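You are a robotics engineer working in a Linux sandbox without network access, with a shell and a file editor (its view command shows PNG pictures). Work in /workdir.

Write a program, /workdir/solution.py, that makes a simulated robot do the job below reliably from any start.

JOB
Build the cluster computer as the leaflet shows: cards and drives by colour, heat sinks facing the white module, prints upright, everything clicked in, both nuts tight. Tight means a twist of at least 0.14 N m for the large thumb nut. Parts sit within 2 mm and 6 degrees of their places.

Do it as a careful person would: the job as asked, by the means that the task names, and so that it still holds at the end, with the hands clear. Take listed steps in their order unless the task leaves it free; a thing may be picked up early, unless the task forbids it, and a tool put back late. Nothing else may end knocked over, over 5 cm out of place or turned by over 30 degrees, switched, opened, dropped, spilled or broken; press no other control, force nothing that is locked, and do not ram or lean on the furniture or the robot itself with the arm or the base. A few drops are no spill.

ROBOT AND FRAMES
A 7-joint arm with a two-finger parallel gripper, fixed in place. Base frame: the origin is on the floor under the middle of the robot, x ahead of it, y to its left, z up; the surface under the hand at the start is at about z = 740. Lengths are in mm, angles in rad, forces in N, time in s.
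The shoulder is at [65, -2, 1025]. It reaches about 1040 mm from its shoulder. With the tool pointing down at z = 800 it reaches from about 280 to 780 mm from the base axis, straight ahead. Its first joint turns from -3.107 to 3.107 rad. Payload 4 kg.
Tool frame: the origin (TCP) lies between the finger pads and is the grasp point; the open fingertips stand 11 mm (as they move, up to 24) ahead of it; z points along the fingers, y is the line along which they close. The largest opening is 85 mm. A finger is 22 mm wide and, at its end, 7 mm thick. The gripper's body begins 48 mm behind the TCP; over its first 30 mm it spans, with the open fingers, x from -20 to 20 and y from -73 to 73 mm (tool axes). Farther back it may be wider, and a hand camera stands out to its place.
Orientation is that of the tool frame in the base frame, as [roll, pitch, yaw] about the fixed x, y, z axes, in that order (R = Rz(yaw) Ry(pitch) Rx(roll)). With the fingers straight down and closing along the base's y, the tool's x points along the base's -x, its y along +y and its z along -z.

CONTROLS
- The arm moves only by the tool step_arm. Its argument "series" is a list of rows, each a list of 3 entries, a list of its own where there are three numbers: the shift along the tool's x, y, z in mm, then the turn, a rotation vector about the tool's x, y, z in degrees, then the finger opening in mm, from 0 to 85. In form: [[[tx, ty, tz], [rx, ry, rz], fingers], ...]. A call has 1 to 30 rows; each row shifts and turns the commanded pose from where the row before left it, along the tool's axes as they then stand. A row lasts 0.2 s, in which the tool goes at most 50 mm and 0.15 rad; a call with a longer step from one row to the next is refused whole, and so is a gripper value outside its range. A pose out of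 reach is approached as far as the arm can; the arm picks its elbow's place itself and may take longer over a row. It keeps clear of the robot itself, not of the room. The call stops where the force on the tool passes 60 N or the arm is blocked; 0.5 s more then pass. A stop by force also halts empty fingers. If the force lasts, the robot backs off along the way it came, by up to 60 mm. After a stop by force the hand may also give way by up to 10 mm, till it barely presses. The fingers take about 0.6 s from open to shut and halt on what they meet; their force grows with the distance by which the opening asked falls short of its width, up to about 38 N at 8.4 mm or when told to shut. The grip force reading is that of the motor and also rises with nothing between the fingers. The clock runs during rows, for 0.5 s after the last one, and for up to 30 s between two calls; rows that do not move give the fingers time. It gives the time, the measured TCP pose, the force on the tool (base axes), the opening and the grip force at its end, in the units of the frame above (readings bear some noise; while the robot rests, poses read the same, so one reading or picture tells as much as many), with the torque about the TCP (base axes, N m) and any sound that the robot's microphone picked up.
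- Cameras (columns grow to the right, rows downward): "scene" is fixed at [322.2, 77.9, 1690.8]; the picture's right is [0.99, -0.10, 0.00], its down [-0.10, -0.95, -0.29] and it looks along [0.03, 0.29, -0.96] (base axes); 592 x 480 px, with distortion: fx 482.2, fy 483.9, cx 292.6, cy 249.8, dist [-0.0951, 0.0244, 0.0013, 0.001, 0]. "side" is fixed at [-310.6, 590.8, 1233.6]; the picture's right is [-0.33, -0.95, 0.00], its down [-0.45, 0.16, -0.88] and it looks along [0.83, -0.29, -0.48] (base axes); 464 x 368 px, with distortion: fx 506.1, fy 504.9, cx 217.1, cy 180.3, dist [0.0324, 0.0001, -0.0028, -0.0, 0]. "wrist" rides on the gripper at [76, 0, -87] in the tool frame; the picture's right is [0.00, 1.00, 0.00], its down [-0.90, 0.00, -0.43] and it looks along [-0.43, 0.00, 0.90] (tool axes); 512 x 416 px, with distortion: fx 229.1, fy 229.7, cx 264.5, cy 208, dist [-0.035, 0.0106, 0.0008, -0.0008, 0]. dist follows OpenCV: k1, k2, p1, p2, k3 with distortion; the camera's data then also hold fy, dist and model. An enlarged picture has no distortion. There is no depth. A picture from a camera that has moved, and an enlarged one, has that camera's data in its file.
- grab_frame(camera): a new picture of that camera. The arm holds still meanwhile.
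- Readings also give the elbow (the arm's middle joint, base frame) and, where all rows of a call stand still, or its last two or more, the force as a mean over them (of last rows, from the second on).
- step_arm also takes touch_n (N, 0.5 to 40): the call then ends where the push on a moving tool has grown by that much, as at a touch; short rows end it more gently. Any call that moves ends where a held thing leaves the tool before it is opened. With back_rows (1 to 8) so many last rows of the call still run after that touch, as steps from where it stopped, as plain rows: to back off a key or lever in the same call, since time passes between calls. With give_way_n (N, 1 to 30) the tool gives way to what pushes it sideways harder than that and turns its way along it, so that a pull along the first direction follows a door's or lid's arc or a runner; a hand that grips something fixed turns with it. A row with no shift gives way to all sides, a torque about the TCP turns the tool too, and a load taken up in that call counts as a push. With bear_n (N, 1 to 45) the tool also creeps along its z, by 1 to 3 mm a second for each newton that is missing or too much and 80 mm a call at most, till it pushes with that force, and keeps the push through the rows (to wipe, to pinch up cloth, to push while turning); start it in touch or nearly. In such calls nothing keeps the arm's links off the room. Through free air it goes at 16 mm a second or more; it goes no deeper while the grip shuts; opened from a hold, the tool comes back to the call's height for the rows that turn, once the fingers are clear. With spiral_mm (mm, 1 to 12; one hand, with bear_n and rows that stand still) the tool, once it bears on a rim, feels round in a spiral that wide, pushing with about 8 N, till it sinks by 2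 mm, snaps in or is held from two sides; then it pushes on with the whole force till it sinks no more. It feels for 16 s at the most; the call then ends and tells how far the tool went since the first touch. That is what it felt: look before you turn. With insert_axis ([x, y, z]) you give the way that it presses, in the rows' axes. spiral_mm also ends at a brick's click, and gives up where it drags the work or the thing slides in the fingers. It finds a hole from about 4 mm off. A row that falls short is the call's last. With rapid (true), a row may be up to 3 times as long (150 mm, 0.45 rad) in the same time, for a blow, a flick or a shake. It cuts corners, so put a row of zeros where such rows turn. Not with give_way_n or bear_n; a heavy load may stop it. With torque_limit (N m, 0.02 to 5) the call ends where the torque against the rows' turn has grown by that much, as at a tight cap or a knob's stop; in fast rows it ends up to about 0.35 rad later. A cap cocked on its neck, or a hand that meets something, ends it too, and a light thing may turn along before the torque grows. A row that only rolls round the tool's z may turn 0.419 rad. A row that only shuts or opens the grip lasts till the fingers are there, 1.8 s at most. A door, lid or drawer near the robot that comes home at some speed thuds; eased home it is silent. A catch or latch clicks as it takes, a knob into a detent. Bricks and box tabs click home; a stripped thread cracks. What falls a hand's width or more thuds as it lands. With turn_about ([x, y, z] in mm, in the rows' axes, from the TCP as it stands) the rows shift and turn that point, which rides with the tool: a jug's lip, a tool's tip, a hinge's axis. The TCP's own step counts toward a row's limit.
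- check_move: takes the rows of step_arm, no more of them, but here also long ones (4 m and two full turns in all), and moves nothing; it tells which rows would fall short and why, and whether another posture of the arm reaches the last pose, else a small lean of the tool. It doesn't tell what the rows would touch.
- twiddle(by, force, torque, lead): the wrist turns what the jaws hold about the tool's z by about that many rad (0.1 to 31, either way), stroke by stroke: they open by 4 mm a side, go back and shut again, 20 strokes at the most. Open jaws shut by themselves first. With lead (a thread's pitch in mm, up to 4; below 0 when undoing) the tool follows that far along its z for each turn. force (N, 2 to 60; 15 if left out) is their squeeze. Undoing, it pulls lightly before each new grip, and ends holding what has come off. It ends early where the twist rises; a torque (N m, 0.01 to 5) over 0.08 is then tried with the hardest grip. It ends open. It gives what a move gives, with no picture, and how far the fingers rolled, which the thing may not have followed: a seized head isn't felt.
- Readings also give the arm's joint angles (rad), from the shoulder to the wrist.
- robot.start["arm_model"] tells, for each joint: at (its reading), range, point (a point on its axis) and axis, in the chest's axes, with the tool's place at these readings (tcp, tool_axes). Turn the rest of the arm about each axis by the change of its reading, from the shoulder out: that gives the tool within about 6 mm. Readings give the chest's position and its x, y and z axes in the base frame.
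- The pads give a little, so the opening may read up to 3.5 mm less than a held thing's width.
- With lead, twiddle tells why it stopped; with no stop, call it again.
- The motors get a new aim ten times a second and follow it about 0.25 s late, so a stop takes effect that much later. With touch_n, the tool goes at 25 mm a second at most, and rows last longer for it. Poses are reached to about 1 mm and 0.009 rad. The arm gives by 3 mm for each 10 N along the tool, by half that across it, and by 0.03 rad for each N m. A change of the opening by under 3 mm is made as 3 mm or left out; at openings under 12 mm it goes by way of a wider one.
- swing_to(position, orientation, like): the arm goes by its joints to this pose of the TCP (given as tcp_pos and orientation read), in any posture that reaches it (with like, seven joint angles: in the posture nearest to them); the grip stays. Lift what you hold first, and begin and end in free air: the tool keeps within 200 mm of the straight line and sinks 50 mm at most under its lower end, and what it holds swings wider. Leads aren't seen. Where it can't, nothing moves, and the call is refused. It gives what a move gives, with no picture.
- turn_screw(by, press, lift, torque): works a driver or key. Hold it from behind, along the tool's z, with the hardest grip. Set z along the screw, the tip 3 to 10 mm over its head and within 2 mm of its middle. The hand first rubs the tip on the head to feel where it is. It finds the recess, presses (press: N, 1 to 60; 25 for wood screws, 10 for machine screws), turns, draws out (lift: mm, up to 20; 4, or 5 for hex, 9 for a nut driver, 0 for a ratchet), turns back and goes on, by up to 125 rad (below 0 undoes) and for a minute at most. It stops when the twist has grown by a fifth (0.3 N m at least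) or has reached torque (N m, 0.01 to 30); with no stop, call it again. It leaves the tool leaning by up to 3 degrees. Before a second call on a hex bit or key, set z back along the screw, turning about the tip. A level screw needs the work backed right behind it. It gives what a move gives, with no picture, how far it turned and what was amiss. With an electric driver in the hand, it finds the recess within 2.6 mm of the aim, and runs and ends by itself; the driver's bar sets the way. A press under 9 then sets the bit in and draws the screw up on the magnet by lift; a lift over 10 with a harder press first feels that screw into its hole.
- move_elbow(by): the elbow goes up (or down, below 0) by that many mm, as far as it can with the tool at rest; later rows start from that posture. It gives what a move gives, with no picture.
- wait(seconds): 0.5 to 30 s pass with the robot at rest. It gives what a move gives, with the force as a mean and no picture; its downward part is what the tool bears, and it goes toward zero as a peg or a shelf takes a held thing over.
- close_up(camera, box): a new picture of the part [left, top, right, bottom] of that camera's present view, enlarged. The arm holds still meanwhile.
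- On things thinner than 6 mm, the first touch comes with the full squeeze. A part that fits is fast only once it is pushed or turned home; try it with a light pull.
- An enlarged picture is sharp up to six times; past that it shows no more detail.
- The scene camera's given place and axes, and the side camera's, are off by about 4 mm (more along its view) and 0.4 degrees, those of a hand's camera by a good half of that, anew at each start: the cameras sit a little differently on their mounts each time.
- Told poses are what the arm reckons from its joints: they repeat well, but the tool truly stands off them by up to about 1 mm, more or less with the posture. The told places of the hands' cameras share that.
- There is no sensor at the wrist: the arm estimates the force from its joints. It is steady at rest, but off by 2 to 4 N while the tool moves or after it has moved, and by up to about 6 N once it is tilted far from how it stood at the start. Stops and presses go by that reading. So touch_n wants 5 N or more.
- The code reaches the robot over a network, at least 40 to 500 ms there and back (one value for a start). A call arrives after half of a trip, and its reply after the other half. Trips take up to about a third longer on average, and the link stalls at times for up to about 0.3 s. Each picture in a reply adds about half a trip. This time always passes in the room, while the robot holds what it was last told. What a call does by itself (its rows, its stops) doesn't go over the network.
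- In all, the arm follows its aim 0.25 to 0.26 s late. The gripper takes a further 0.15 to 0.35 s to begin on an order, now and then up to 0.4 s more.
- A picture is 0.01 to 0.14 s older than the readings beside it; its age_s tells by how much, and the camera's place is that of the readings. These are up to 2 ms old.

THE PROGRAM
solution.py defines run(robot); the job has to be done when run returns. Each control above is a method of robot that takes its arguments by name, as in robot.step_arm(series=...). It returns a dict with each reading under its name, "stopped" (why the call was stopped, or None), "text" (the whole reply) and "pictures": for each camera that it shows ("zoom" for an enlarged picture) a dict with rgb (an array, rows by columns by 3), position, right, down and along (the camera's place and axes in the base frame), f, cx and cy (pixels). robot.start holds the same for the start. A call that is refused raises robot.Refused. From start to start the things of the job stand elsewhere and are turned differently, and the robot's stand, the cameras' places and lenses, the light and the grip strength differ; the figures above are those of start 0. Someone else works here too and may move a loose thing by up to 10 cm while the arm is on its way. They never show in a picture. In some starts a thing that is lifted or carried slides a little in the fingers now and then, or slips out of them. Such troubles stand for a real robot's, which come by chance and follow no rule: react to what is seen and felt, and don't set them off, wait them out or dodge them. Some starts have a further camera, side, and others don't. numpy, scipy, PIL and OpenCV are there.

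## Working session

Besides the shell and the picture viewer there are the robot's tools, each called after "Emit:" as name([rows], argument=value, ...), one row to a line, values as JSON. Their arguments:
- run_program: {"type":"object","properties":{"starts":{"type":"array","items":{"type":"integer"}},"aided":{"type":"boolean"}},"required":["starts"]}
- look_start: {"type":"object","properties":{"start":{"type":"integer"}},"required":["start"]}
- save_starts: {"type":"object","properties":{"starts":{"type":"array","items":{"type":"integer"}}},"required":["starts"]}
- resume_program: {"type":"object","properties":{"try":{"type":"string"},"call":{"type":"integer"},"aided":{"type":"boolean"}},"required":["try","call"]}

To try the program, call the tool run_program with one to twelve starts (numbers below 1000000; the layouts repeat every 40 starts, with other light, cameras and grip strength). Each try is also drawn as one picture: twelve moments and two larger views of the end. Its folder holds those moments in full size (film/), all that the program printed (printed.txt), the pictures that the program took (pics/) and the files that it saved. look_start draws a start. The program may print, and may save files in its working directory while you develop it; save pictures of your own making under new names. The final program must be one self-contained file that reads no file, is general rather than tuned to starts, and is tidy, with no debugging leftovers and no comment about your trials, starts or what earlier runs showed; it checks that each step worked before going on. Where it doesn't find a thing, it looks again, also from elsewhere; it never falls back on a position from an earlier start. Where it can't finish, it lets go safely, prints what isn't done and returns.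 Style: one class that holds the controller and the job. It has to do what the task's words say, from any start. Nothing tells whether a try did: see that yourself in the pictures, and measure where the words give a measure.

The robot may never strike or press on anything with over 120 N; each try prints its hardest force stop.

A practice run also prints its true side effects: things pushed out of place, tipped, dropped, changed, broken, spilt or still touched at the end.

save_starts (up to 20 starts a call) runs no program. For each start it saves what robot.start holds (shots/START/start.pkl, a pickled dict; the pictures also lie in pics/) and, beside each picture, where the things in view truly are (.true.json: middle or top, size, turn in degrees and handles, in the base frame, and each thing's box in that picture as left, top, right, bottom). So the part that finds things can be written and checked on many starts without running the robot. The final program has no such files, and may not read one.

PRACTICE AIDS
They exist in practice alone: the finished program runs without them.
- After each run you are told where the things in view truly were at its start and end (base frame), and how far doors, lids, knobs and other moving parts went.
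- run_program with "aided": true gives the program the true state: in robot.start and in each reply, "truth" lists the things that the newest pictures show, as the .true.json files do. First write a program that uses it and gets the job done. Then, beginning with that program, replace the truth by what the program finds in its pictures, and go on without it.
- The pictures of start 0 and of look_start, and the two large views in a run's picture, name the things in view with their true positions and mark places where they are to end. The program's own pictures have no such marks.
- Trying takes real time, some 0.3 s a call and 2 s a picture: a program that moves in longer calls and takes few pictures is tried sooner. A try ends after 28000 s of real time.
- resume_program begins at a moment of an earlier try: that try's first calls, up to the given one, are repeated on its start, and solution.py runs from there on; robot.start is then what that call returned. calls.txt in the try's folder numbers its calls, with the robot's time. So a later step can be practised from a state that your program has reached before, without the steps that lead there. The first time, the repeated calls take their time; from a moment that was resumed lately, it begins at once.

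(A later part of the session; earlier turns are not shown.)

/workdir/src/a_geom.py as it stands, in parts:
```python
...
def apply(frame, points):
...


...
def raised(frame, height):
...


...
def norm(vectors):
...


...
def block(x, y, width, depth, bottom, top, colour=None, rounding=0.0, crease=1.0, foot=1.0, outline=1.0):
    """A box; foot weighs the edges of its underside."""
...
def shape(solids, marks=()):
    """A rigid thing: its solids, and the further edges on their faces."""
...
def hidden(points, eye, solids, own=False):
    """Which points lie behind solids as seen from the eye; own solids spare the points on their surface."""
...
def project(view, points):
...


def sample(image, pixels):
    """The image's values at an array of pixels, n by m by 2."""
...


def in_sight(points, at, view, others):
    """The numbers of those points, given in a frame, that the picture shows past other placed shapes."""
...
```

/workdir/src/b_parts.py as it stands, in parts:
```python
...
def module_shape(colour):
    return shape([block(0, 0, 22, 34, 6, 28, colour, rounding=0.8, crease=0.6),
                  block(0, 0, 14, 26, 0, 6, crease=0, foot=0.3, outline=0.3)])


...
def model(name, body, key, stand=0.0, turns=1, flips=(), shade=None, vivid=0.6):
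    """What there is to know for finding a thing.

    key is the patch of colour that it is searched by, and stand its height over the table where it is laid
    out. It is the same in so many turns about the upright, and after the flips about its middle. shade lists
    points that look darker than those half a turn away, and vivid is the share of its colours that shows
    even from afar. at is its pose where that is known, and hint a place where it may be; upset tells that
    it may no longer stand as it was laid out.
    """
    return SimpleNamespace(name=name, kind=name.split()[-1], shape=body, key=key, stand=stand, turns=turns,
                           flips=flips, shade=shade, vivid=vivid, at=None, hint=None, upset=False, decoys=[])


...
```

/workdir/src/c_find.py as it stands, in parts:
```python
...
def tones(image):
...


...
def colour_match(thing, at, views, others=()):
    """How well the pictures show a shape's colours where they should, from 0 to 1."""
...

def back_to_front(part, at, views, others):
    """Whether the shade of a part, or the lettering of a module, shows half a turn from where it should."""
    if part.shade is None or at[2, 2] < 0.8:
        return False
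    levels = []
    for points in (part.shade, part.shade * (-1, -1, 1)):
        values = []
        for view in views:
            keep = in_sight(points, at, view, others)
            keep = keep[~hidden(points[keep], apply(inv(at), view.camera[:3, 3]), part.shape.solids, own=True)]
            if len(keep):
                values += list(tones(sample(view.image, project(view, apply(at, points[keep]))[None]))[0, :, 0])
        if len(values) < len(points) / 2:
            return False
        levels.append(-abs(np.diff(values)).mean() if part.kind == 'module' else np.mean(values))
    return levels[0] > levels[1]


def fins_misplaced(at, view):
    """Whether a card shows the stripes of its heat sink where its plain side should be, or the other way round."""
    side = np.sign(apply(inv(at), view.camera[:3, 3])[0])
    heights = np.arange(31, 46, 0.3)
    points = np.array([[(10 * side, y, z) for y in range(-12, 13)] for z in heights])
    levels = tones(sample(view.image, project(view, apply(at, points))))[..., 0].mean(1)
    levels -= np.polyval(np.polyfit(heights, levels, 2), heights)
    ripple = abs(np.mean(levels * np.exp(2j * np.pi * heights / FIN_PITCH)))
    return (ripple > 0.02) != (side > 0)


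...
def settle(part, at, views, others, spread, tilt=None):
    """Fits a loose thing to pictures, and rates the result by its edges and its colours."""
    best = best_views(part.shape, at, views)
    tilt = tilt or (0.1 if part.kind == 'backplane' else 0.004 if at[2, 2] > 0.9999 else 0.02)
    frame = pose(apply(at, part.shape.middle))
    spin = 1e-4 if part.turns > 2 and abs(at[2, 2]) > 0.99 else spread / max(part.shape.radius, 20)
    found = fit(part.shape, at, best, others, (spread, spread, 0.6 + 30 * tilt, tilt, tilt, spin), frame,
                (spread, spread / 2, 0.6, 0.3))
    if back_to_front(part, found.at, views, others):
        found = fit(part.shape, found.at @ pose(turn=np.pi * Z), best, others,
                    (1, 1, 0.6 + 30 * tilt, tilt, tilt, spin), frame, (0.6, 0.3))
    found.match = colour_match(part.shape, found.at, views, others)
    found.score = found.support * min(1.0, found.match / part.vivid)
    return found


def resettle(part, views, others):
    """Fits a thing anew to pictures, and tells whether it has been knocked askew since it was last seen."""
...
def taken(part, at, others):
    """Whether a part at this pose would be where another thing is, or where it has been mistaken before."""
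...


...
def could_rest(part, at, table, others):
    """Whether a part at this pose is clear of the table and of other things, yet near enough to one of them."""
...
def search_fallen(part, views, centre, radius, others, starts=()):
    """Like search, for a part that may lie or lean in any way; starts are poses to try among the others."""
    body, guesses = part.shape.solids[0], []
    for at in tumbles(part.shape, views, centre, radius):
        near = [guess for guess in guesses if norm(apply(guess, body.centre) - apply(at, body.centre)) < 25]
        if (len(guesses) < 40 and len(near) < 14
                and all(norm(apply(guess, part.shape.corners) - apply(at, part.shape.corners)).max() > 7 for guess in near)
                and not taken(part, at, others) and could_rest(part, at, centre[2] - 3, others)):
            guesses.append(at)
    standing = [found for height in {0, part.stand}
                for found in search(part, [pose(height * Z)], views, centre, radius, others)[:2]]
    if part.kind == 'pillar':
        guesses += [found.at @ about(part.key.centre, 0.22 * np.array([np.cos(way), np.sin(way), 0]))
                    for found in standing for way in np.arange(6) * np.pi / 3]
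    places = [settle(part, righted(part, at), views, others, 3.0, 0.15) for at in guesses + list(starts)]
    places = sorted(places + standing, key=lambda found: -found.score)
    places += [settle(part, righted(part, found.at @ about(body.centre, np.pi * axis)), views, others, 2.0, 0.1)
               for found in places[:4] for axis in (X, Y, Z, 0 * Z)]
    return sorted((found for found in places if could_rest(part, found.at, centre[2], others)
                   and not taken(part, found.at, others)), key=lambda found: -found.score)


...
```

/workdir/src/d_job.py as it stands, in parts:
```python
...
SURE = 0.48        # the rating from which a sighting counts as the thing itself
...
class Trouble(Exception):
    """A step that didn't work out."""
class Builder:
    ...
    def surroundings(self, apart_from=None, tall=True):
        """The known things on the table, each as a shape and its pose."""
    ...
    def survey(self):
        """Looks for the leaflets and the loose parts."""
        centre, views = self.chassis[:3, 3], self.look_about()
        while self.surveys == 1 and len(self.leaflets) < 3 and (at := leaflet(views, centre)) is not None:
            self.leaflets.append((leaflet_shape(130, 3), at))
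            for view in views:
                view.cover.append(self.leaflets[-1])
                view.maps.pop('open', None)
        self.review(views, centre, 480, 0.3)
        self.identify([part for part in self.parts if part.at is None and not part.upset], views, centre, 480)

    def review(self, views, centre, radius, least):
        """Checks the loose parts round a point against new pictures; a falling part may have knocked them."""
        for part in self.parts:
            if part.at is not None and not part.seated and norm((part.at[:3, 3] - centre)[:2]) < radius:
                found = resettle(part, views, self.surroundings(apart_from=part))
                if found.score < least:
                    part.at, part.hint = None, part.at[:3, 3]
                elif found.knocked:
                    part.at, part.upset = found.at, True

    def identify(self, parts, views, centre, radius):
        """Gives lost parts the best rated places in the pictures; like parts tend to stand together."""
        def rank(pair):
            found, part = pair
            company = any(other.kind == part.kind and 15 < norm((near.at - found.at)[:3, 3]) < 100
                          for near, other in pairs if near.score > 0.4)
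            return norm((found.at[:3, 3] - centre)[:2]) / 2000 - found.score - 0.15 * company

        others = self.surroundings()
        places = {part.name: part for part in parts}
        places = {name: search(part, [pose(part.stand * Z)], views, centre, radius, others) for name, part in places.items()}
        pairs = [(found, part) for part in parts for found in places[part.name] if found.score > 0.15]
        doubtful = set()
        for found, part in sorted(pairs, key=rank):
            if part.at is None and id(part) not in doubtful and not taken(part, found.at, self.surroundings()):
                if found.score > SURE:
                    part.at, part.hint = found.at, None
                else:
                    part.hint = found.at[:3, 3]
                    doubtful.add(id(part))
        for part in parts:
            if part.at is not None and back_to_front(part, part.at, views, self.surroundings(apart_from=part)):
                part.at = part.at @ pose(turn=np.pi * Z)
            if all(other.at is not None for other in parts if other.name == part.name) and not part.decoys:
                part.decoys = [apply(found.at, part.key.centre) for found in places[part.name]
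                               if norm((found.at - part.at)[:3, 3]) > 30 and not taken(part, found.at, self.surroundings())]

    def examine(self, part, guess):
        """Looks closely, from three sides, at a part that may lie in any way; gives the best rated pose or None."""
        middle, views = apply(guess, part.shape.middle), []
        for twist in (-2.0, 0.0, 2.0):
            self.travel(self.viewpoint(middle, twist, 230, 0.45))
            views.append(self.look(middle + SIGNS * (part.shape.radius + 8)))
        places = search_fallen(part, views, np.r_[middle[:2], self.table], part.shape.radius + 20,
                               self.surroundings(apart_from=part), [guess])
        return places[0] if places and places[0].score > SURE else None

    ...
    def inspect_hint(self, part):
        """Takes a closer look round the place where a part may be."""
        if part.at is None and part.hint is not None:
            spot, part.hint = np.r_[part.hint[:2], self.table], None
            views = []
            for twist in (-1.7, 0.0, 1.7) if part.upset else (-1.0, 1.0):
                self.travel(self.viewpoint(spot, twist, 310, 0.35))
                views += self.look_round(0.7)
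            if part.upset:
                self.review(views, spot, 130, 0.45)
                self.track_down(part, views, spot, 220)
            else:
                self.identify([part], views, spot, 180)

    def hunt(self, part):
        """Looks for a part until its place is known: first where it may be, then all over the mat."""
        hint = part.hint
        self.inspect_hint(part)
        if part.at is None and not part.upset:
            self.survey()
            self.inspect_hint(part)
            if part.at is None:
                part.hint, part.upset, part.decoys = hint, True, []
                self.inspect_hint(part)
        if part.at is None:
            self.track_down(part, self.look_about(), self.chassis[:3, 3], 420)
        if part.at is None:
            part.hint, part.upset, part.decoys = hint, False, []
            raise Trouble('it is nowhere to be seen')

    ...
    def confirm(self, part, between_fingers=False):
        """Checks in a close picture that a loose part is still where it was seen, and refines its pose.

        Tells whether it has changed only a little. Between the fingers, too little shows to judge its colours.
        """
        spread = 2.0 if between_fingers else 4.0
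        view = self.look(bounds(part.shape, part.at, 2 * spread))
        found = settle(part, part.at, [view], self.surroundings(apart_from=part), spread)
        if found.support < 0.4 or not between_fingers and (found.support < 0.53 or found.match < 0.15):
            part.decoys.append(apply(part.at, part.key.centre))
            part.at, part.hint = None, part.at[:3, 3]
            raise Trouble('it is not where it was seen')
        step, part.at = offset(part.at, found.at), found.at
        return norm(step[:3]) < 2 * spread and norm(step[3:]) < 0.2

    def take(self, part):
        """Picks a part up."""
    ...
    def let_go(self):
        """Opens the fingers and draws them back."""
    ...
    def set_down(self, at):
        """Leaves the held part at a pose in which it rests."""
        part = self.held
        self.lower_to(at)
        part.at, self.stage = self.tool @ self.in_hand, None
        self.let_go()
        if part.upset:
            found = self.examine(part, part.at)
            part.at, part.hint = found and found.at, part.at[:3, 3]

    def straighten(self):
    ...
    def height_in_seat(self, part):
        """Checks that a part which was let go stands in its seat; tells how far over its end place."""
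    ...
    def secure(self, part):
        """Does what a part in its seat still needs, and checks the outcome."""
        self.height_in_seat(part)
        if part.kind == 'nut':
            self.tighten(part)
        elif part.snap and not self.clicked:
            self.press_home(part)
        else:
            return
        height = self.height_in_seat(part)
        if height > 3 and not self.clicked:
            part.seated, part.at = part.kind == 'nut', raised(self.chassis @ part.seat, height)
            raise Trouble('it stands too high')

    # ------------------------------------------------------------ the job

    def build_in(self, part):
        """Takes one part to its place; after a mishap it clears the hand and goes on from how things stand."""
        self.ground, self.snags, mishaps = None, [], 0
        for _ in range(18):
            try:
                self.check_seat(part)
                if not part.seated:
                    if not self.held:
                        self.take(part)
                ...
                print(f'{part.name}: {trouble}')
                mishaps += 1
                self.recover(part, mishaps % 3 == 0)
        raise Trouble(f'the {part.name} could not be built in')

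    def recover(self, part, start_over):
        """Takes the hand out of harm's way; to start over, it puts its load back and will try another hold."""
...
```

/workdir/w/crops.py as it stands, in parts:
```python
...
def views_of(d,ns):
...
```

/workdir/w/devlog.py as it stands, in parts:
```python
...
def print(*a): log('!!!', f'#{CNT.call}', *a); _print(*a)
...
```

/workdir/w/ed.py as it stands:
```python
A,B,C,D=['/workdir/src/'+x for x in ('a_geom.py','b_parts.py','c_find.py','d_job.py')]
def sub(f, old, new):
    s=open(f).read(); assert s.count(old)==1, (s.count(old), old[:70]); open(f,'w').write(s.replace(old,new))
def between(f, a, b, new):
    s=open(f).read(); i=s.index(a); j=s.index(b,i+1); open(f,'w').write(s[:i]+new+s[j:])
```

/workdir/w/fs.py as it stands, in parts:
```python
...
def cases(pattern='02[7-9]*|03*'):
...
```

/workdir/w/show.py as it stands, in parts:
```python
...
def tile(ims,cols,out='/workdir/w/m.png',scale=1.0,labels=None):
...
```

```bash
cd /workdir/w; ls /tmp/parts*.pkl; (timeout 560 python3 tg.py '[0,1,5,6,163,165,166,167,168,212,213,215,216,221]' x > tg_out.txt 2>&1 &) ; timeout 560 python3 tf.py 'range(0,34)' > tf_a2.txt 2>&1; cat tg_out.txt; cat tf_a2.txt
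```

```text
/tmp/parts0.pkl
/tmp/parts163.pkl
/tmp/parts165.pkl
/tmp/parts215.pkl
/tmp/parts5.pkl
0 t15 104 guide r220 t73 d42 FAIL good 0.79 err 0.7 0 near 0.81 1 34 far 0.40 26s
1 t15 113 guide r78 t73 d1 ok   good 0.76 err 1.0 0 near 0.75 1 34 far 0.29 15s
5 t15 263 yellow card r220 t46 d24 ok   good 0.73 err 0.6 0 near 0.53 6 14 far 0.45 16s
6 t15 272 yellow card r65 t46 d12 ok   good 0.70 err 0.8 0 near 0.56 5 1 far 0.41 13s
163 t40 64 white module r220 t90 d83 ok   good 0.73 err 0.9 0 near 0.72 6 1 far 0.69 16s
165 t40 230 red card r220 t23 d16 ok   good 0.75 err 0.8 1 near 0.63 7 6 far 0.45 20s
166 t40 239 red card r65 t23 d22 ok   good 0.63 err 0.4 0 near 0.49 7 6 far 0.45 20s
167 t40 246 red card r65 t23 d13 ok   good 0.65 err 0.7 0 near 0.48 6 11 far 0.45 17s
168 t40 253 red card r65 t23 d30 ok   good 0.63 err 0.7 0 near 0.42 9 19 far 0.45 22s
212 t40 794 green card r220 t7 d7 ok   good 0.75 err 0.7 0 near 0.51 5 4 far 0.50 26s
213 t40 803 green card r65 t7 d1 ok   good 0.67 err 0.7 1 near 0.41 5 7 far 0.36 25s
215 t40 886 pillar r220 t0 d19 ok   good 0.78 err 1.0 0 near 0.54 6 10 far 0.62 31s
216 t40 895 pillar r57 t0 d126 FAIL good -  far 0.55 28s
221 t40 934 pillar r57 t0 d1 ok   good 0.73 err 1.0 0 near 0.54 8 0 far 0.37 22s
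0 red card t96 ok   good 0.68 (0.68/0.98) err 1.1 1 near 0.62 5 1 far 0.29 30s
1 red drive t90 ok   good 0.77 (0.77/0.95) err 1.5 0 near 0.73 2 8 far 0.55 22s
2 pillar t0 ok   good 0.78 (0.78/1.00) err 0.9 0 near 0.61 7 0 far 0.55 20s
3 guide t0 ok   good 0.74 (0.74/0.95) err 1.5 0 near 0.69 2 180 far 0.25 30s
4 white module t0 ok   good 0.75 (0.75/0.99) err 1.3 0 near 0.72 1 53 far 0.15 21s
5 plate t0 ok   good 0.81 (0.81/1.00) err 0.8 0 near 0.57 4 0 far 0.38 24s
6 yellow card t0 ok   good 0.76 (0.76/0.83) err 0.8 1 near 0.65 6 3 far 0.39 30s
7 yellow drive t90 ok   good 0.68 (0.68/0.93) err 4.0 4 near 0.68 4 5 far 0.28 16s
8 fan t0 ok   good 0.78 (0.78/1.00) err 0.9 1  far 0.56 24s
10 green card t58 ok   good 0.69 (0.69/0.92) err 0.9 1 near 0.65 5 1 far 0.38 31s
11 green drive t90 FAIL good 0.75 (0.75/0.94) err 1.9 3 near 0.76 2 7 far 0.69 20s
12 red card t90 ok   good 0.73 (0.73/0.70) err 1.2 1 near 0.72 4 0 far 0.36 23s
13 red drive t119 ok   good 0.73 (0.73/0.98) err 1.6 2 near 0.70 2 59 far 0.59 13s
14 guide t90 ok   good 0.73 (0.73/0.99) err 0.8 1 near 0.59 5 2 far 0.49 13s
15 white module t90 ok   good 0.77 (0.77/0.98) err 1.1 0 near 0.76 6 0 far 0.21 11s
16 plate t0 ok   good 0.82 (0.82/1.00) err 1.0 0 near 0.60 5 0 far 0.31 15s
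17 yellow card t28 FAIL good - near 0.49 28 120 far 0.59 12s
18 yellow drive t0 ok   good 0.75 (0.75/0.51) err 1.0 0 near 0.69 5 0 far 0.18 11s
19 fan t0 ok   good 0.81 (0.81/1.00) err 0.9 0 near 0.43 10 96 far 0.64 10s
21 green card t95 ok   good 0.60 (0.60/0.99) err 1.0 2 near 0.55 4 1 far 0.40 14s
22 green drive t96 FAIL good 0.63 (0.63/0.98) err 3.5 1 near 0.71 2 15 far 0.58 9s
23 green card t137 ok   good 0.67 (0.67/0.90) err 0.7 1 near 0.54 13 15 far 0.40 14s
24 green drive t90 ok   good 0.70 (0.70/0.94) err 3.6 2 near 0.67 2 9 far 0.51 13s
25 fan t0 ok   good 0.69 (0.69/1.00) err 0.9 1 near 0.31 5 73 far 0.63 10s
26 guide t90 ok   good 0.71 (0.71/0.97) err 1.6 3 near 0.63 3 10 far 0.33 13s
27 pillar t17 FAIL good -  far 0.67 12s
28 white module t0 ok   good 0.76 (0.76/0.99) err 1.0 0 near 0.70 7 179 far 0.39 11s
29 red drive t90 FAIL good 0.73 (0.73/0.94) err 1.2 7 near 0.74 1 7 far 0.41 8s
```

```bash
cd /workdir/w; (timeout 570 python3 tf.py 'range(30,49)' > tf_b2.txt 2>&1 &) ; timeout 570 python3 tf.py 'range(49,68)' > tf_c2.txt 2>&1; sleep 20; cat tf_b2.txt tf_c2.txt; grep FAIL tf_a.txt tf_b.txt; cat td0.py
```

```text
30 pillar t16 ok   good 0.76 (0.76/1.00) err 1.7 1 near 0.60 17 15 far 0.72 24s
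31 guide t0 ok   good 0.78 (0.78/0.95) err 1.0 0 near 0.72 1 179 far 0.73 22s
32 yellow card t15 ok   good 0.74 (0.74/0.82) err 0.3 1 near 0.52 7 4 far 0.41 22s
33 yellow drive t90 FAIL good 0.57 (0.57/0.53) err 3.8 3 near 0.62 14 2 far 0.52 22s
34 backplane t0 ok   good 0.70 (0.70/0.90) err 2.0 2 near 0.61 3 12  44s
35 yellow card t96 ok   good 0.65 (0.65/0.90) err 2.2 1 near 0.63 5 6 far 0.45 29s
36 yellow drive t90 ok   good 0.61 (0.61/0.96) err 1.1 3 near 0.61 5 5 far 0.47 22s
37 pillar t0 ok   good 0.78 (0.78/1.00) err 0.9 1 near 0.62 7 10 far 0.68 25s
38 guide t0 ok   good 0.76 (0.76/0.98) err 1.2 1 near 0.72 1 179 far 0.63 18s
39 orange module t90 ok   good 0.82 (0.82/0.97) err 1.1 0 near 0.79 3 86 far 0.36 24s
40 green card t52 ok   good 0.69 (0.69/0.87) err 1.5 2 near 0.66 5 0 far 0.37 24s
41 green drive t90 ok   good 0.74 (0.74/0.95) err 1.1 3 near 0.65 5 1 far 0.65 19s
43 red drive t90 ok   good 0.74 (0.74/0.96) err 0.6 4 near 0.36 20 15 far 0.57 21s
44 pillar t90 FAIL good - near 0.71 4 0 far 0.77 26s
45 green card t104 FAIL good - near 0.32 5 33 far 0.29 25s
46 green drive t90 FAIL good - near 0.60 6 16 far 0.53 20s
47 fan t0 ok   good 0.80 (0.80/1.00) err 1.6 2  far 0.51 19s
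48 pillar t78 ok   good 0.60 (0.60/0.98) err 1.0 2 near 0.46 19 1 far 0.49 29s
49 white module t90 ok   good 0.78 (0.78/0.90) err 0.5 1 near 0.75 5 1 far 0.58 21s
50 red card t4 ok   good 0.72 (0.72/0.77) err 2.0 0 near 0.60 4 5 far 0.37 28s
51 red drive t90 ok   good 0.71 (0.71/0.92) err 3.0 3 near 0.67 3 11  20s
52 pillar t0 ok   good 0.71 (0.71/0.99) err 1.3 0 near 0.59 5 6 far 0.65 26s
53 guide t90 FAIL good 0.75 (0.75/0.99) err 0.9 1  far 0.81 29s
54 yellow card t0 ok   good 0.70 (0.70/0.77) err 2.0 2 near 0.63 5 3 far 0.42 23s
55 yellow drive t90 ok   good 0.70 (0.70/0.98) err 2.4 6 near 0.68 4 2 far 0.41 16s
56 green card t83 ok   good 0.62 (0.62/0.97) err 1.0 2 near 0.61 6 7 far 0.30 38s
57 green drive t108 FAIL good 0.71 (0.71/0.96) err 2.0 7 near 0.77 2 15 far 0.65 26s
58 fan t0 ok   good 0.77 (0.77/1.00) err 2.0 0  far 0.57 23s
59 guide t0 ok   good 0.75 (0.75/0.93) err 1.7 0 near 0.71 2 180 far 0.24 21s
60 pillar t90 FAIL good - near 0.70 6 0 far 0.62 31s
61 white module t0 ok   good 0.78 (0.78/0.99) err 1.1 0 near 0.73 7 179 far 0.35 23s
62 red card t99 ok   good 0.58 (0.58/0.99) err 1.6 0 near 0.54 4 0 far 0.34 35s
63 red drive t90 ok   good 0.75 (0.75/0.96) err 3.1 6  far 0.59 15s
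64 pillar t90 FAIL good 0.72 (0.72/1.00) err 3.9 1 near 0.71 4 1 far 0.76 24s
65 guide t0 FAIL good 0.75 (0.75/0.97) err 1.8 0 near 0.71 2 180 far 0.76 17s
66 yellow card t7 ok   good 0.77 (0.77/0.76) err 1.5 1 near 0.60 9 1 far 0.42 25s
67 yellow drive t90 ok   good 0.72 (0.72/0.95) err 1.5 1 near 0.69 3 7 far 0.44 12s
tf_a.txt:2 pillar t0 FAIL good -  far 0.54 10s
tf_a.txt:7 yellow drive t90 FAIL good 0.69 (0.69/0.95) err 1.3 2 near 0.71 3 8 far 0.55 6s
tf_a.txt:11 green drive t90 FAIL good 0.73 (0.73/0.96) err 2.4 6 near 0.75 2 9 far 0.71 8s
tf_a.txt:17 yellow card t28 FAIL good - near 0.49 1 7 far 0.59 11s
tf_a.txt:22 green drive t96 FAIL good 0.60 (0.60/0.98) err 3.6 1 near 0.71 1 15 far 0.66 6s
tf_a.txt:24 green drive t90 FAIL good 0.71 (0.71/0.97) err 1.0 3 near 0.72 1 7 far 0.70 7s
tf_a.txt:27 pillar t17 FAIL good -  far 0.67 6s
tf_a.txt:30 pillar t16 FAIL good -  far 0.73 7s
tf_b.txt:34 backplane t0 FAIL good 0.70 (0.70/0.90) err 2.0 2 near 0.75 11 180 far 0.40 27s
tf_b.txt:37 pillar t0 FAIL good - near 0.56 5 9 far 0.68 7s
tf_b.txt:39 orange module t90 FAIL good 0.82 (0.82/0.97) err 1.2 0 near 0.82 3 90 far 0.35 10s
tf_b.txt:44 pillar t90 FAIL good - near 0.71 4 0 far 0.70 6s
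tf_b.txt:45 green card t104 FAIL good - near 0.42 21 4 far 0.38 13s
tf_b.txt:46 green drive t90 FAIL good - near 0.66 2 43 far 0.74 8s
tf_b.txt:52 pillar t0 FAIL good - near 0.40 29 160 far 0.67 6s
tf_b.txt:53 guide t90 FAIL good 0.73 (0.73/0.99) err 0.9 1 near 0.63 17 1 far 0.81 9s
tf_b.txt:57 green drive t108 FAIL good 0.66 (0.66/0.98) err 1.8 3 near 0.74 2 18 far 0.65 8s
tf_b.txt:64 pillar t90 FAIL good 0.68 (0.68/1.00) err 2.1 0 near 0.69 4 1 far 0.75 8s
tf_b.txt:65 guide t0 FAIL good 0.75 (0.75/0.97) err 2.0 0 near 0.71 2 180 far 0.79 10s
from crops import *
K=kit()
def samples():
    out=[]
    for d in sorted(glob.glob('/workdir/runs/026_*')):
        for e in pickle.load(open(d+'/drops.pkl','rb')):
            e['run']=d.split('/')[-1]; p=K[e['k']]; T=[]
            for two in e['truth']:
                for t in two:
                    t=t['things'] if isinstance(t,dict) else t
                    T+=t or []
            T=[t for t in T if t['name'].split()[-1]==p.kind and (' ' not in p.name or t['name'].split()[0]==p.name.split()[0])]
            T=[t for t in T if not any(q is not None and K[i].name==p.name and norm(apply(q,K[i].shape.middle)-t['centre'])<5 for i,q in enumerate(e['parts']))]
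            T.sort(key=lambda t:norm(np.array(t['centre'])-e['spot'])); e['t']=T[0] if T else None; out.append(e)
    return out
if __name__=='__main__':
    ims=[];L=[]
    for i,e in enumerate(samples()):
        t=e['t']
        if t is None: print(i,e['run'],K[e['k']].name,'none'); continue
        if t['tilt']<2: continue
        V=views_of(e['run'],range(e['views'][0],e['views'][1]+1)); c=np.array(t['centre'])
        V.sort(key=lambda v:norm(project(v,c)-(256,208))); im=crop(V[0],c,55,170)
        if im is None: im=np.zeros((170,170,3),np.uint8)
        ims.append(im); L.append(f"{i} {K[e['k']].kind} r{e['row']} t{t['tilt']} z{t['centre'][2]-740:.0f}")
    print(len(samples()),len(ims)); tile(ims,9,labels=L)
```

```bash
cd /workdir/w; cat crops.py show.py | head -80; cat > t20.py <<'E'
from fs import *
C=cases(); ims=[];L=[]
for i in (1,2,3,4,164):
    e=C[i]; print(i,e['name'],e['views'],e['true'])
    V=views_of(e['run'],e['views'])
    for v in V[:3]: ims.append(np.clip(v.rgb*1.2,0,255).astype(np.uint8)); L.append(f'{i} {v.n}')
tile([cv2.resize(i,(400,325)) for i in ims],3,labels=L)
E
python3 t20.py
```

```text
from dev import *
def views_of(d,ns):
    V=loadviews(d,ns)
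    for v in V: v.maps={}; v.cover+= [(leaflet_shape(130,3),a) for a in v.leaflets]
    return V
def crop(v,pt,r=40,size=200):
    p=project(v,np.asarray(pt,float)); s=v.f/apply(inv(v.camera),pt)[2]*r
    if not (0<p[0]<v.rgb.shape[1] and 0<p[1]<v.rgb.shape[0]): return None
    M=np.array([[2*s/size,0,p[0]-s],[0,2*s/size,p[1]-s]])
    return cv2.warpAffine(v.rgb,M,(size,size),flags=cv2.INTER_CUBIC|cv2.WARP_INVERSE_MAP)
if __name__=='__main__':
    d=sys.argv[1]; a,b=int(sys.argv[2]),int(sys.argv[3]); pt=[float(x) for x in sys.argv[4:7]]; r=float(sys.argv[7])
    V=views_of(d,range(a,b+1)); C=[(crop(v,pt,r,300),v.n) for v in V]; C=[c for c in C if c[0] is not None]
    tile([c[0] for c in C],4,labels=[c[1] for c in C]); print(V[0].rgb.shape,V[0].f)
import pickle,sys,cv2,numpy as np
def tile(ims,cols,out='/workdir/w/m.png',scale=1.0,labels=None):
    ims=[cv2.resize(np.ascontiguousarray(i[...,::-1]),None,fx=scale,fy=scale,interpolation=cv2.INTER_AREA if scale<1 else cv2.INTER_CUBIC) for i in ims]
    h=max(i.shape[0] for i in ims);w=max(i.shape[1] for i in ims)
    M=np.zeros(((len(ims)+cols-1)//cols*h,cols*w,3),np.uint8)
    for k,i in enumerate(ims):
        if labels: cv2.putText(i,str(labels[k]),(3,12),cv2.FONT_HERSHEY_SIMPLEX,0.45,(0,255,255),1)
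        M[k//cols*h:k//cols*h+i.shape[0],k%cols*w:k%cols*w+i.shape[1]]=i
    cv2.imwrite(out,M)
1 guide [113, 115, 117] [([543.0, 239.0, 752.0], 73, -10.0), ([579.0, 366.0, 760.0], 0, 12.0)]
2 guide [146, 147, 149, 150, 152, 153] [([516.0, 247.0, 751.0], 75, 1.0), ([579.0, 366.0, 760.0], 0, 12.0)]
3 guide [155, 157, 159] [([516.0, 247.0, 751.0], 75, 1.0), ([579.0, 366.0, 760.0], 0, 12.0)]
4 guide [174, 176, 178] [([631.0, -109.0, 794.0], 90, -68.0), ([631.0, -110.0, 818.0], 91, -145.0), ([579.0, 366.0, 760.0], 0, 12.0)]
164 white module [73, 75, 77] [([579.0, 120.0, 751.0], 90, 177.0)]
```

View /workdir/w/m.png

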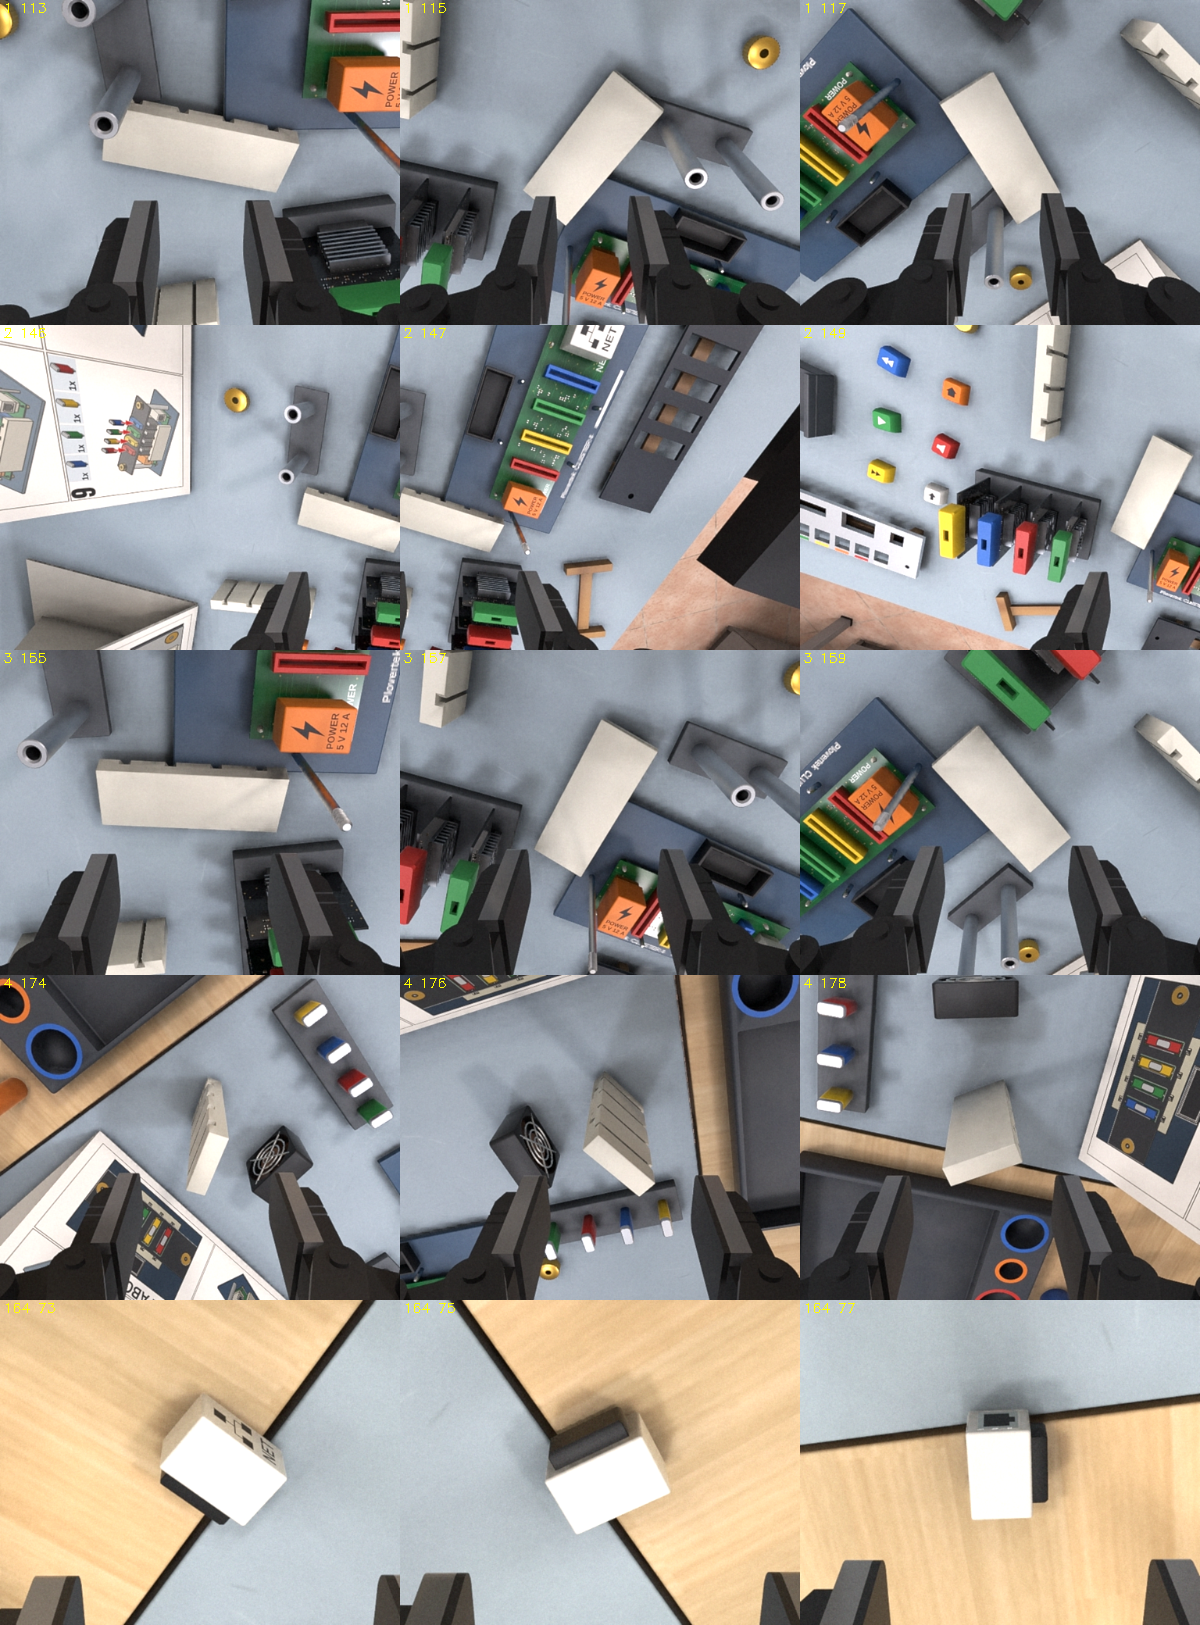

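```bash
cd /workdir/w; cp -r ../src src_v6; cat > e1.py <<'E'
from ed import *
sub(B,"block(0, 0, 14, 26, 0, 6, crease=0, foot=0.3, outline=0.3)","block(0, 0, 14, 26, 0, 6, 'black', crease=0, foot=0.3, outline=0.3)")
between(C,"def back_to_front","def fins_misplaced",'''def facing(part, at, views, others):
    """How much more the shade of a part, or the lettering of a module, shows where it should than half a turn away."""
    if part.shade is None or part.kind == 'card' and at[2, 2] < 0.8:
        return 0.0
    levels = []
    for points in (part.shade, part.shade * (-1, -1, 1)):
        values = []
        for view in views:
            keep = in_sight(points, at, view, others)
            keep = keep[~hidden(points[keep], apply(inv(at), view.camera[:3, 3]), part.shape.solids, own=True)]
            if len(keep):
                values += list(tones(sample(view.image, project(view, apply(at, points[keep]))[None]))[0, :, 0])
        if len(values) < len(points) / 2:
            return 0.0
        levels.append(-abs(np.diff(values)).mean() if part.kind == 'module' else np.mean(values))
    return levels[1] - levels[0]


''')
sub(C,"    if back_to_front(part, found.at, views, others):\n","    shade = facing(part, found.at, views, others)\n    if shade < 0:\n")
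sub(C,"    found.match = colour_match(part.shape, found.at, views, others)\n","    found.match, found.shade = colour_match(part.shape, found.at, views, others), min(abs(shade), 0.25)\n")
sub(C,"""    return sorted((found for found in places if could_rest(part, found.at, centre[2], others)
                   and not taken(part, found.at, others)), key=lambda found: -found.score)""",
"""    places = [found for found in places if could_rest(part, found.at, centre[2], others) and not taken(part, found.at, others)]
    return sorted(places, key=lambda found: -found.score * (1 + 0.5 * found.shade * (part.kind != 'card')))""")
sub(D,"back_to_front(part, part.at, views, self.surroundings(apart_from=part)):","facing(part, part.at, views, self.surroundings(apart_from=part)) < 0:")
# doubtful poses
sub(D,'''    def review(self, views, centre, radius, least):
        """Checks the loose parts round a point against new pictures; a falling part may have knocked them."""
        for part in self.parts:
            if part.at is not None and not part.seated and norm((part.at[:3, 3] - centre)[:2]) < radius:
                found = resettle(part, views, self.surroundings(apart_from=part))
                if found.score < least:
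                    part.at, part.hint = None, part.at[:3, 3]
                elif found.knocked:
                    part.at, part.upset = found.at, True
''','''    def review(self, views, centre, radius, after_fall=False):
        """Checks the loose parts round a point against new pictures; a falling part may have knocked them."""
        for part in self.parts:
            if part.at is not None and not part.seated and norm((part.at[:3, 3] - centre)[:2]) < radius:
                found = resettle(part, views, self.surroundings(apart_from=part))
                if found.score < (0.45 if after_fall else 0.3):
                    part.at, part.hint, part.upset = None, part.at[:3, 3], part.upset or after_fall
                elif found.knocked:
                    part.at, part.hint, part.upset = found.at, found.at[:3, 3], True
''')
sub(D,"self.review(views, centre, 480, 0.3)","self.review(views, centre, 480)")
sub(D,"self.review(views, spot, 130, 0.45)","self.review(views, spot, 130, after_fall=True)")
sub(D,"return places[0] if places and places[0].score > SURE else None","return places[0] if places and places[0].score > SURE + 0.07 else None")
sub(D,'''        if part.at is None:
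            self.hunt(part)
        for _ in range(3):''','''        if part.at is not None and part.hint is not None:
            found = self.examine(part, part.at)
            part.at, part.hint = (found.at, None) if found else (None, part.hint)
        if part.at is None:
            self.hunt(part)
        for _ in range(3):''')
sub(D,'''        part.at, self.stage = self.tool @ self.in_hand, None
        self.let_go()
        if part.upset:
            found = self.examine(part, part.at)
            part.at, part.hint = found and found.at, part.at[:3, 3]
''','''        part.at, self.stage = self.tool @ self.in_hand, None
        part.hint, part.upset = part.at[:3, 3], True
        self.let_go()
''')
sub(D,'''        if found.support < 0.4 or not between_fingers and (found.support < 0.53 or found.match < 0.15):
            part.decoys.append(apply(part.at, part.key.centre))
            part.at, part.hint = None, part.at[:3, 3]
            raise Trouble('it is not where it was seen')
''','''        if found.support < 0.4 or not between_fingers and (found.support < 0.53 or found.match < 0.15):
            part.decoys.append(apply(part.at, part.key.centre))
            part.at, part.hint = None, part.at[:3, 3]
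            raise Trouble('it is not where it was seen')
        if not part.upset and found.at[2, 3] < self.table - 2.5:
            part.hint, part.upset = part.at[:3, 3], True
            raise Trouble('it no longer stands as it did')
''')
sub(D,'''        height = self.height_in_seat(part)
        if height > 3 and not self.clicked:
            part.seated, part.at = part.kind == 'nut', raised(self.chassis @ part.seat, height)
            raise Trouble('it stands too high')
''','''        height = self.height_in_seat(part)
        if part.kind == 'nut' and height > 3:
            part.at = raised(self.chassis @ part.seat, height)
            raise Trouble('it stands too high')
        if part.snap and not self.clicked:
            part.seated, part.at, part.upset = False, raised(self.chassis @ part.seat, height), True
            part.hint = part.at[:3, 3]
            raise Trouble('it did not click in')
''')
sub(D,'''        self.ground, self.snags, mishaps = None, [], 0
        for _ in range(18):''','''        self.ground, self.snags, mishaps = None, [], []
        for _ in range(20):''')
sub(D,'''                mishaps += 1
                self.recover(part, mishaps % 3 == 0)
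''','''                mishaps.append(str(trouble))
                self.recover(part, len(mishaps) % 3 == 0)
                if mishaps.count(mishaps[-1]) > (2 if 'nowhere' in mishaps[-1] else 5):
                    break
''')
sub(B,"""at is its pose where that is known, and hint a place where it may be; upset tells that
    it may no longer stand as it was laid out.""","""at is its pose where that is known. hint is a place where it may be, as long as its pose
    is unknown or in doubt, and upset tells that it may no longer stand as it was laid out.""")
E
python3 e1.py; grep -n "back_to_front" -r ../src *.py | head; cat dev.py | head -30; cat ti.py | head -40; cat tia.sh
```

```text
e1.py:3:between(C,"def back_to_front","def fins_misplaced",'''def facing(part, at, views, others):
e1.py:22:sub(C,"    if back_to_front(part, found.at, views, others):\n","    shade = facing(part, found.at, views, others)\n    if shade < 0:\n")
e1.py:28:sub(D,"back_to_front(part, part.at, views, self.surroundings(apart_from=part)):","facing(part, part.at, views, self.surroundings(apart_from=part)) < 0:")
import sys,pickle,glob,json
sys.path.insert(0,'/workdir/w')
from show import tile
import numpy as np
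np.set_printoptions(suppress=True,precision=2,linewidth=160)
for f in sorted(glob.glob('/workdir/src/[a-c]_*.py')): exec(compile(open(f).read(),f,'exec'))
def rawview(pic,gap=85,tool=None,fix=np.eye(4)):
    R=np.c_[pic['right'],pic['down'],pic['along']]; u,_,vt=np.linalg.svd(R)
    told=pose(pic['position'],u@vt)
    img=cv2.GaussianBlur(pic['rgb'].astype(np.float32),(0,0),1.0)
    v=SimpleNamespace(told=told,camera=told@fix,f=pic['f'],centre=np.array([pic['cx'],pic['cy']]),image=img,rgb=pic['rgb'],cover=[])
    if tool is not None: v.cover=[(hand_shape(gap,False),tool)]; v.tool=tool
    return v
def toolpose(r): return pose(r['tcp_pos'],Rotation.from_euler('xyz',r['orientation']).as_matrix())
def ortho(v,at,xr,yr,z,s):
    xs=np.arange(xr[0],xr[1],1/s); ys=np.arange(yr[1],yr[0],-1/s)
    G=np.stack(list(np.meshgrid(xs,ys))+[np.full((len(ys),len(xs)),float(z))],-1)
    im=sample(v.rgb,project(v,apply(at,G))).copy()
    return im
def grid(im,xr,yr,s,step=10):
    o=im.copy()
    for x in np.arange(np.ceil(xr[0]/step)*step,xr[1],step): cv2.line(o,(int(round((x-xr[0])*s)),0),(int(round((x-xr[0])*s)),9999),(255,255,0) if x else (255,0,0),1)
    for y in np.arange(np.ceil(yr[0]/step)*step,yr[1],step): cv2.line(o,(0,int(round((yr[1]-y)*s))),(9999,int(round((yr[1]-y)*s))),(255,255,0) if y else (255,0,0),1)
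    return cv2.addWeighted(o,0.25,im,0.75,0)
def draw(v,items,s=1,others=(),gain=1.0):
    im=cv2.resize(np.clip(v.rgb*gain,0,255).astype(np.uint8),None,fx=s,fy=s,interpolation=cv2.INTER_CUBIC)
    for th,at in items:
        pl,_,w,_=edges_in_view(th,at,v,[o for o in list(items)+list(others) if o[1] is not at])
        for p in (project(v,apply(at,pl))+0.5)*s-0.5: cv2.circle(im,(int(p[0]*16),int(p[1]*16)),14,(255,0,255),-1,cv2.LINE_AA,4)
    return im
# offline test of identify on saved survey views
import os,sys,time
os.environ['OMP_NUM_THREADS']='1'
exec(open('/workdir/w/dev.py').read())
exec(compile(open('/workdir/src/d_job.py').read(),'d','exec'))
def offline(d):
    s=int(d.split('start')[1]); V=loadviews(d); old=int(d[:3])<22
    if old:
        V=loadviews(d,range(7,15)); m=prep(V); ch=V[0].chassis
    else:
        V=loadviews(d,range(12,30)); m=V[0].mat; ch=V[0].chassis
        for v in V: v.maps={}
    b=Builder.__new__(Builder); b.parts=kit(); b.chassis=ch; b.chassis_shape=chassis_shape(); b.leaflets=[]; b.held=None; b.table=740.
    while len(b.leaflets)<3 and (at:=leaflet(V,ch[:3,3])) is not None:
        b.leaflets.append((leaflet_shape(130,3),at))
        for v in V: v.cover.append(b.leaflets[-1]); v.maps.pop('open',None)
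    return s,b,V
if __name__=='__main__':
  for d in sys.argv[1:]:
    s,b,V=offline(d); _,T=truth_parts(s); t0=time.time(); R={}
    _s=search
    def search(part,*a):
        R[part.name]=r=_s(part,*a); return r
    b.identify(b.parts,V,b.chassis[:3,3],480); search=_s; out=[]
    for p in b.parts:
        if p.at is None:
            c=[norm((t.at[:3,3]-p.hint)[:2]) for t in T if t.name==p.name and t.at is not None] if p.hint is not None else [-1]
            out.append(f'{p.name}: NONE hint {min(c,default=-2):.0f} '+' '.join(f'{f.support:.2f}/{f.match:.2f}' for f in R[p.name][:1])); continue
        c=[(norm((t.at-p.at)[:2,3]),np.degrees(wrap(heading(p.at)-heading(t.at)))) for t in T if t.name==p.name and t.at is not None]
        e=min(c) if c else None
        bad=e and (e[0]>3 or (p.turns==1 and abs(e[1])>10))
        r=min(R[p.name],key=lambda f:norm((f.at-p.at)[:3,3]))
        if bad or r.score<0.55: out.append(f"{p.name}: {r.support:.2f}/{r.match:.2f} "+(f"e{e[0]:.1f} {e[1]:.0f}°" if e else '')+(' BAD' if bad else ''))
    print(d,len(b.leaflets),' | '.join(out),f'{time.time()-t0:.0f}s',flush=True)
#!/bin/bash
cd /workdir; export OMP_NUM_THREADS=1 OPENBLAS_NUM_THREADS=1
L=("$@"); n=${#L[@]}; h=$(( (n+1)/2 ))
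python w/ti.py "${L[@]:0:h}" > w/td1.txt 2>&1 &
python w/ti.py "${L[@]:h}" > w/td2.txt 2>&1; wait; cat w/td1.txt w/td2.txt
```

```bash
cd /workdir/w; export OMP_NUM_THREADS=1 OPENBLAS_NUM_THREADS=1; sed -i "s/f'{time.time()-t0:.0f}s',flush=True)/f'shade {R[0].shade:.2f} z {R[0].at[:3,2].round(1)} y {R[0].at[:3,1].round(1)} true yaw {yaw}',f'{time.time()-t0:.0f}s',flush=True)/" tg.py; (timeout 570 python3 tg.py '[0,1,2,3,4,163,164]' > tg_out.txt 2>&1; python3 ti.py 025_start268 025_start273 025_start279 025_start281 >> tg_out.txt 2>&1 &) & timeout 570 python3 tf.py '[3,4,14,15,26,28,31,38,39,49,53,59,61,65]' > tf_c2.txt 2>&1; wait; sleep 45; cat tg_out.txt tf_c2.txt
```

```text
0 t15 104 guide r220 t73 d42 ok   good 0.79 err 0.7 0 near 0.81 1 34 far 0.40 shade 0.25 z [-0.2 -0.9  0.3] y [-0.1 -0.3 -1. ] true yaw -10.0 21s
1 t15 113 guide r78 t73 d1 ok   good 0.76 err 1.0 0 near 0.75 1 34 far 0.29 shade 0.25 z [-0.2 -0.9  0.3] y [-0.1 -0.3 -1. ] true yaw -10.0 13s
2 t15 146 guide r220 t75 d19 ok   good 0.81 err 0.4 4 near 0.80 0 27 far 0.36 shade 0.25 z [ 0.  -1.   0.2] y [ 0.  -0.2 -1. ] true yaw 1.0 15s
3 t15 155 guide r78 t75 d0 ok   good 0.76 err 1.3 0 near 0.75 1 30 far 0.35 shade 0.25 z [ 0.  -1.   0.3] y [ 0.  -0.3 -1. ] true yaw 1.0 13s
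4 t15 174 guide r78 t90 d1 ok   good 0.75 err 1.0 0 near 0.19 15 18 far 0.18 shade 0.07 z [0.8 0.6 0. ] y [ 0.6 -0.8 -0. ] true yaw -68.0 13s
163 t40 64 white module r220 t90 d83 ok   good 0.73 err 1.0 1 near 0.35 6 1 far 0.24 shade 0.02 z [-0.8 -0.6 -0. ] y [ 0.6 -0.8  0.1] true yaw 177.0 12s
164 t40 73 white module r45 t90 d1 ok   good 0.75 err 1.2 0 near 0.45 4 90  shade 0.04 z [-0.8 -0.6  0. ] y [ 0.6 -0.8 -0. ] true yaw 177.0 8s
025_start268 2 orange module: 0.71/0.44 e1.8 -0° | blue card: 0.56/0.47  | nut: 0.51/0.95  24s
025_start273 2 orange module: NONE hint 2 0.55/0.57 | yellow drive: NONE hint 1 0.66/0.18 | green drive: 0.59/0.30 e1.7 176° 23s
025_start279 2  21s
025_start281 2  26s
3 guide t0 ok   good 0.74 (0.74/0.95) err 1.5 0 near 0.69 2 180 far 0.25 13s
4 white module t0 ok   good 0.75 (0.75/0.99) err 1.3 0 near 0.55 3 48 far 0.26 11s
14 guide t90 ok   good 0.73 (0.73/0.99) err 0.8 2 near 0.62 5 1 far 0.49 13s
15 white module t90 ok   good 0.77 (0.77/0.89) err 1.1 0 near 0.68 6 90 far 0.23 10s
26 guide t90 ok   good 0.71 (0.71/0.97) err 1.6 3 near 0.63 3 10 far 0.40 13s
28 white module t0 ok   good 0.76 (0.76/0.99) err 1.0 0 near 0.62 3 59 far 0.44 11s
31 guide t0 ok   good 0.78 (0.78/0.95) err 1.0 0 near 0.72 1 179 far 0.73 12s
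38 guide t0 ok   good 0.76 (0.76/0.98) err 1.2 1 near 0.72 1 179 far 0.63 10s
39 orange module t90 ok   good 0.82 (0.82/0.74) err 1.2 0 near 0.77 5 90 far 0.38 13s
49 white module t90 ok   good 0.79 (0.79/0.61) err 1.1 2 near 0.63 2 11 far 0.60 11s
53 guide t90 FAIL good 0.67 (0.67/1.00) err 1.0 4  far 0.80 12s
59 guide t0 ok   good 0.75 (0.75/0.93) err 1.7 0 near 0.71 2 180 far 0.24 12s
61 white module t0 ok   good 0.78 (0.78/0.99) err 1.1 0 near 0.47 4 87 far 0.30 11s
65 guide t0 FAIL good 0.75 (0.75/0.97) err 1.8 0 near 0.71 2 180 far 0.76 12s
```

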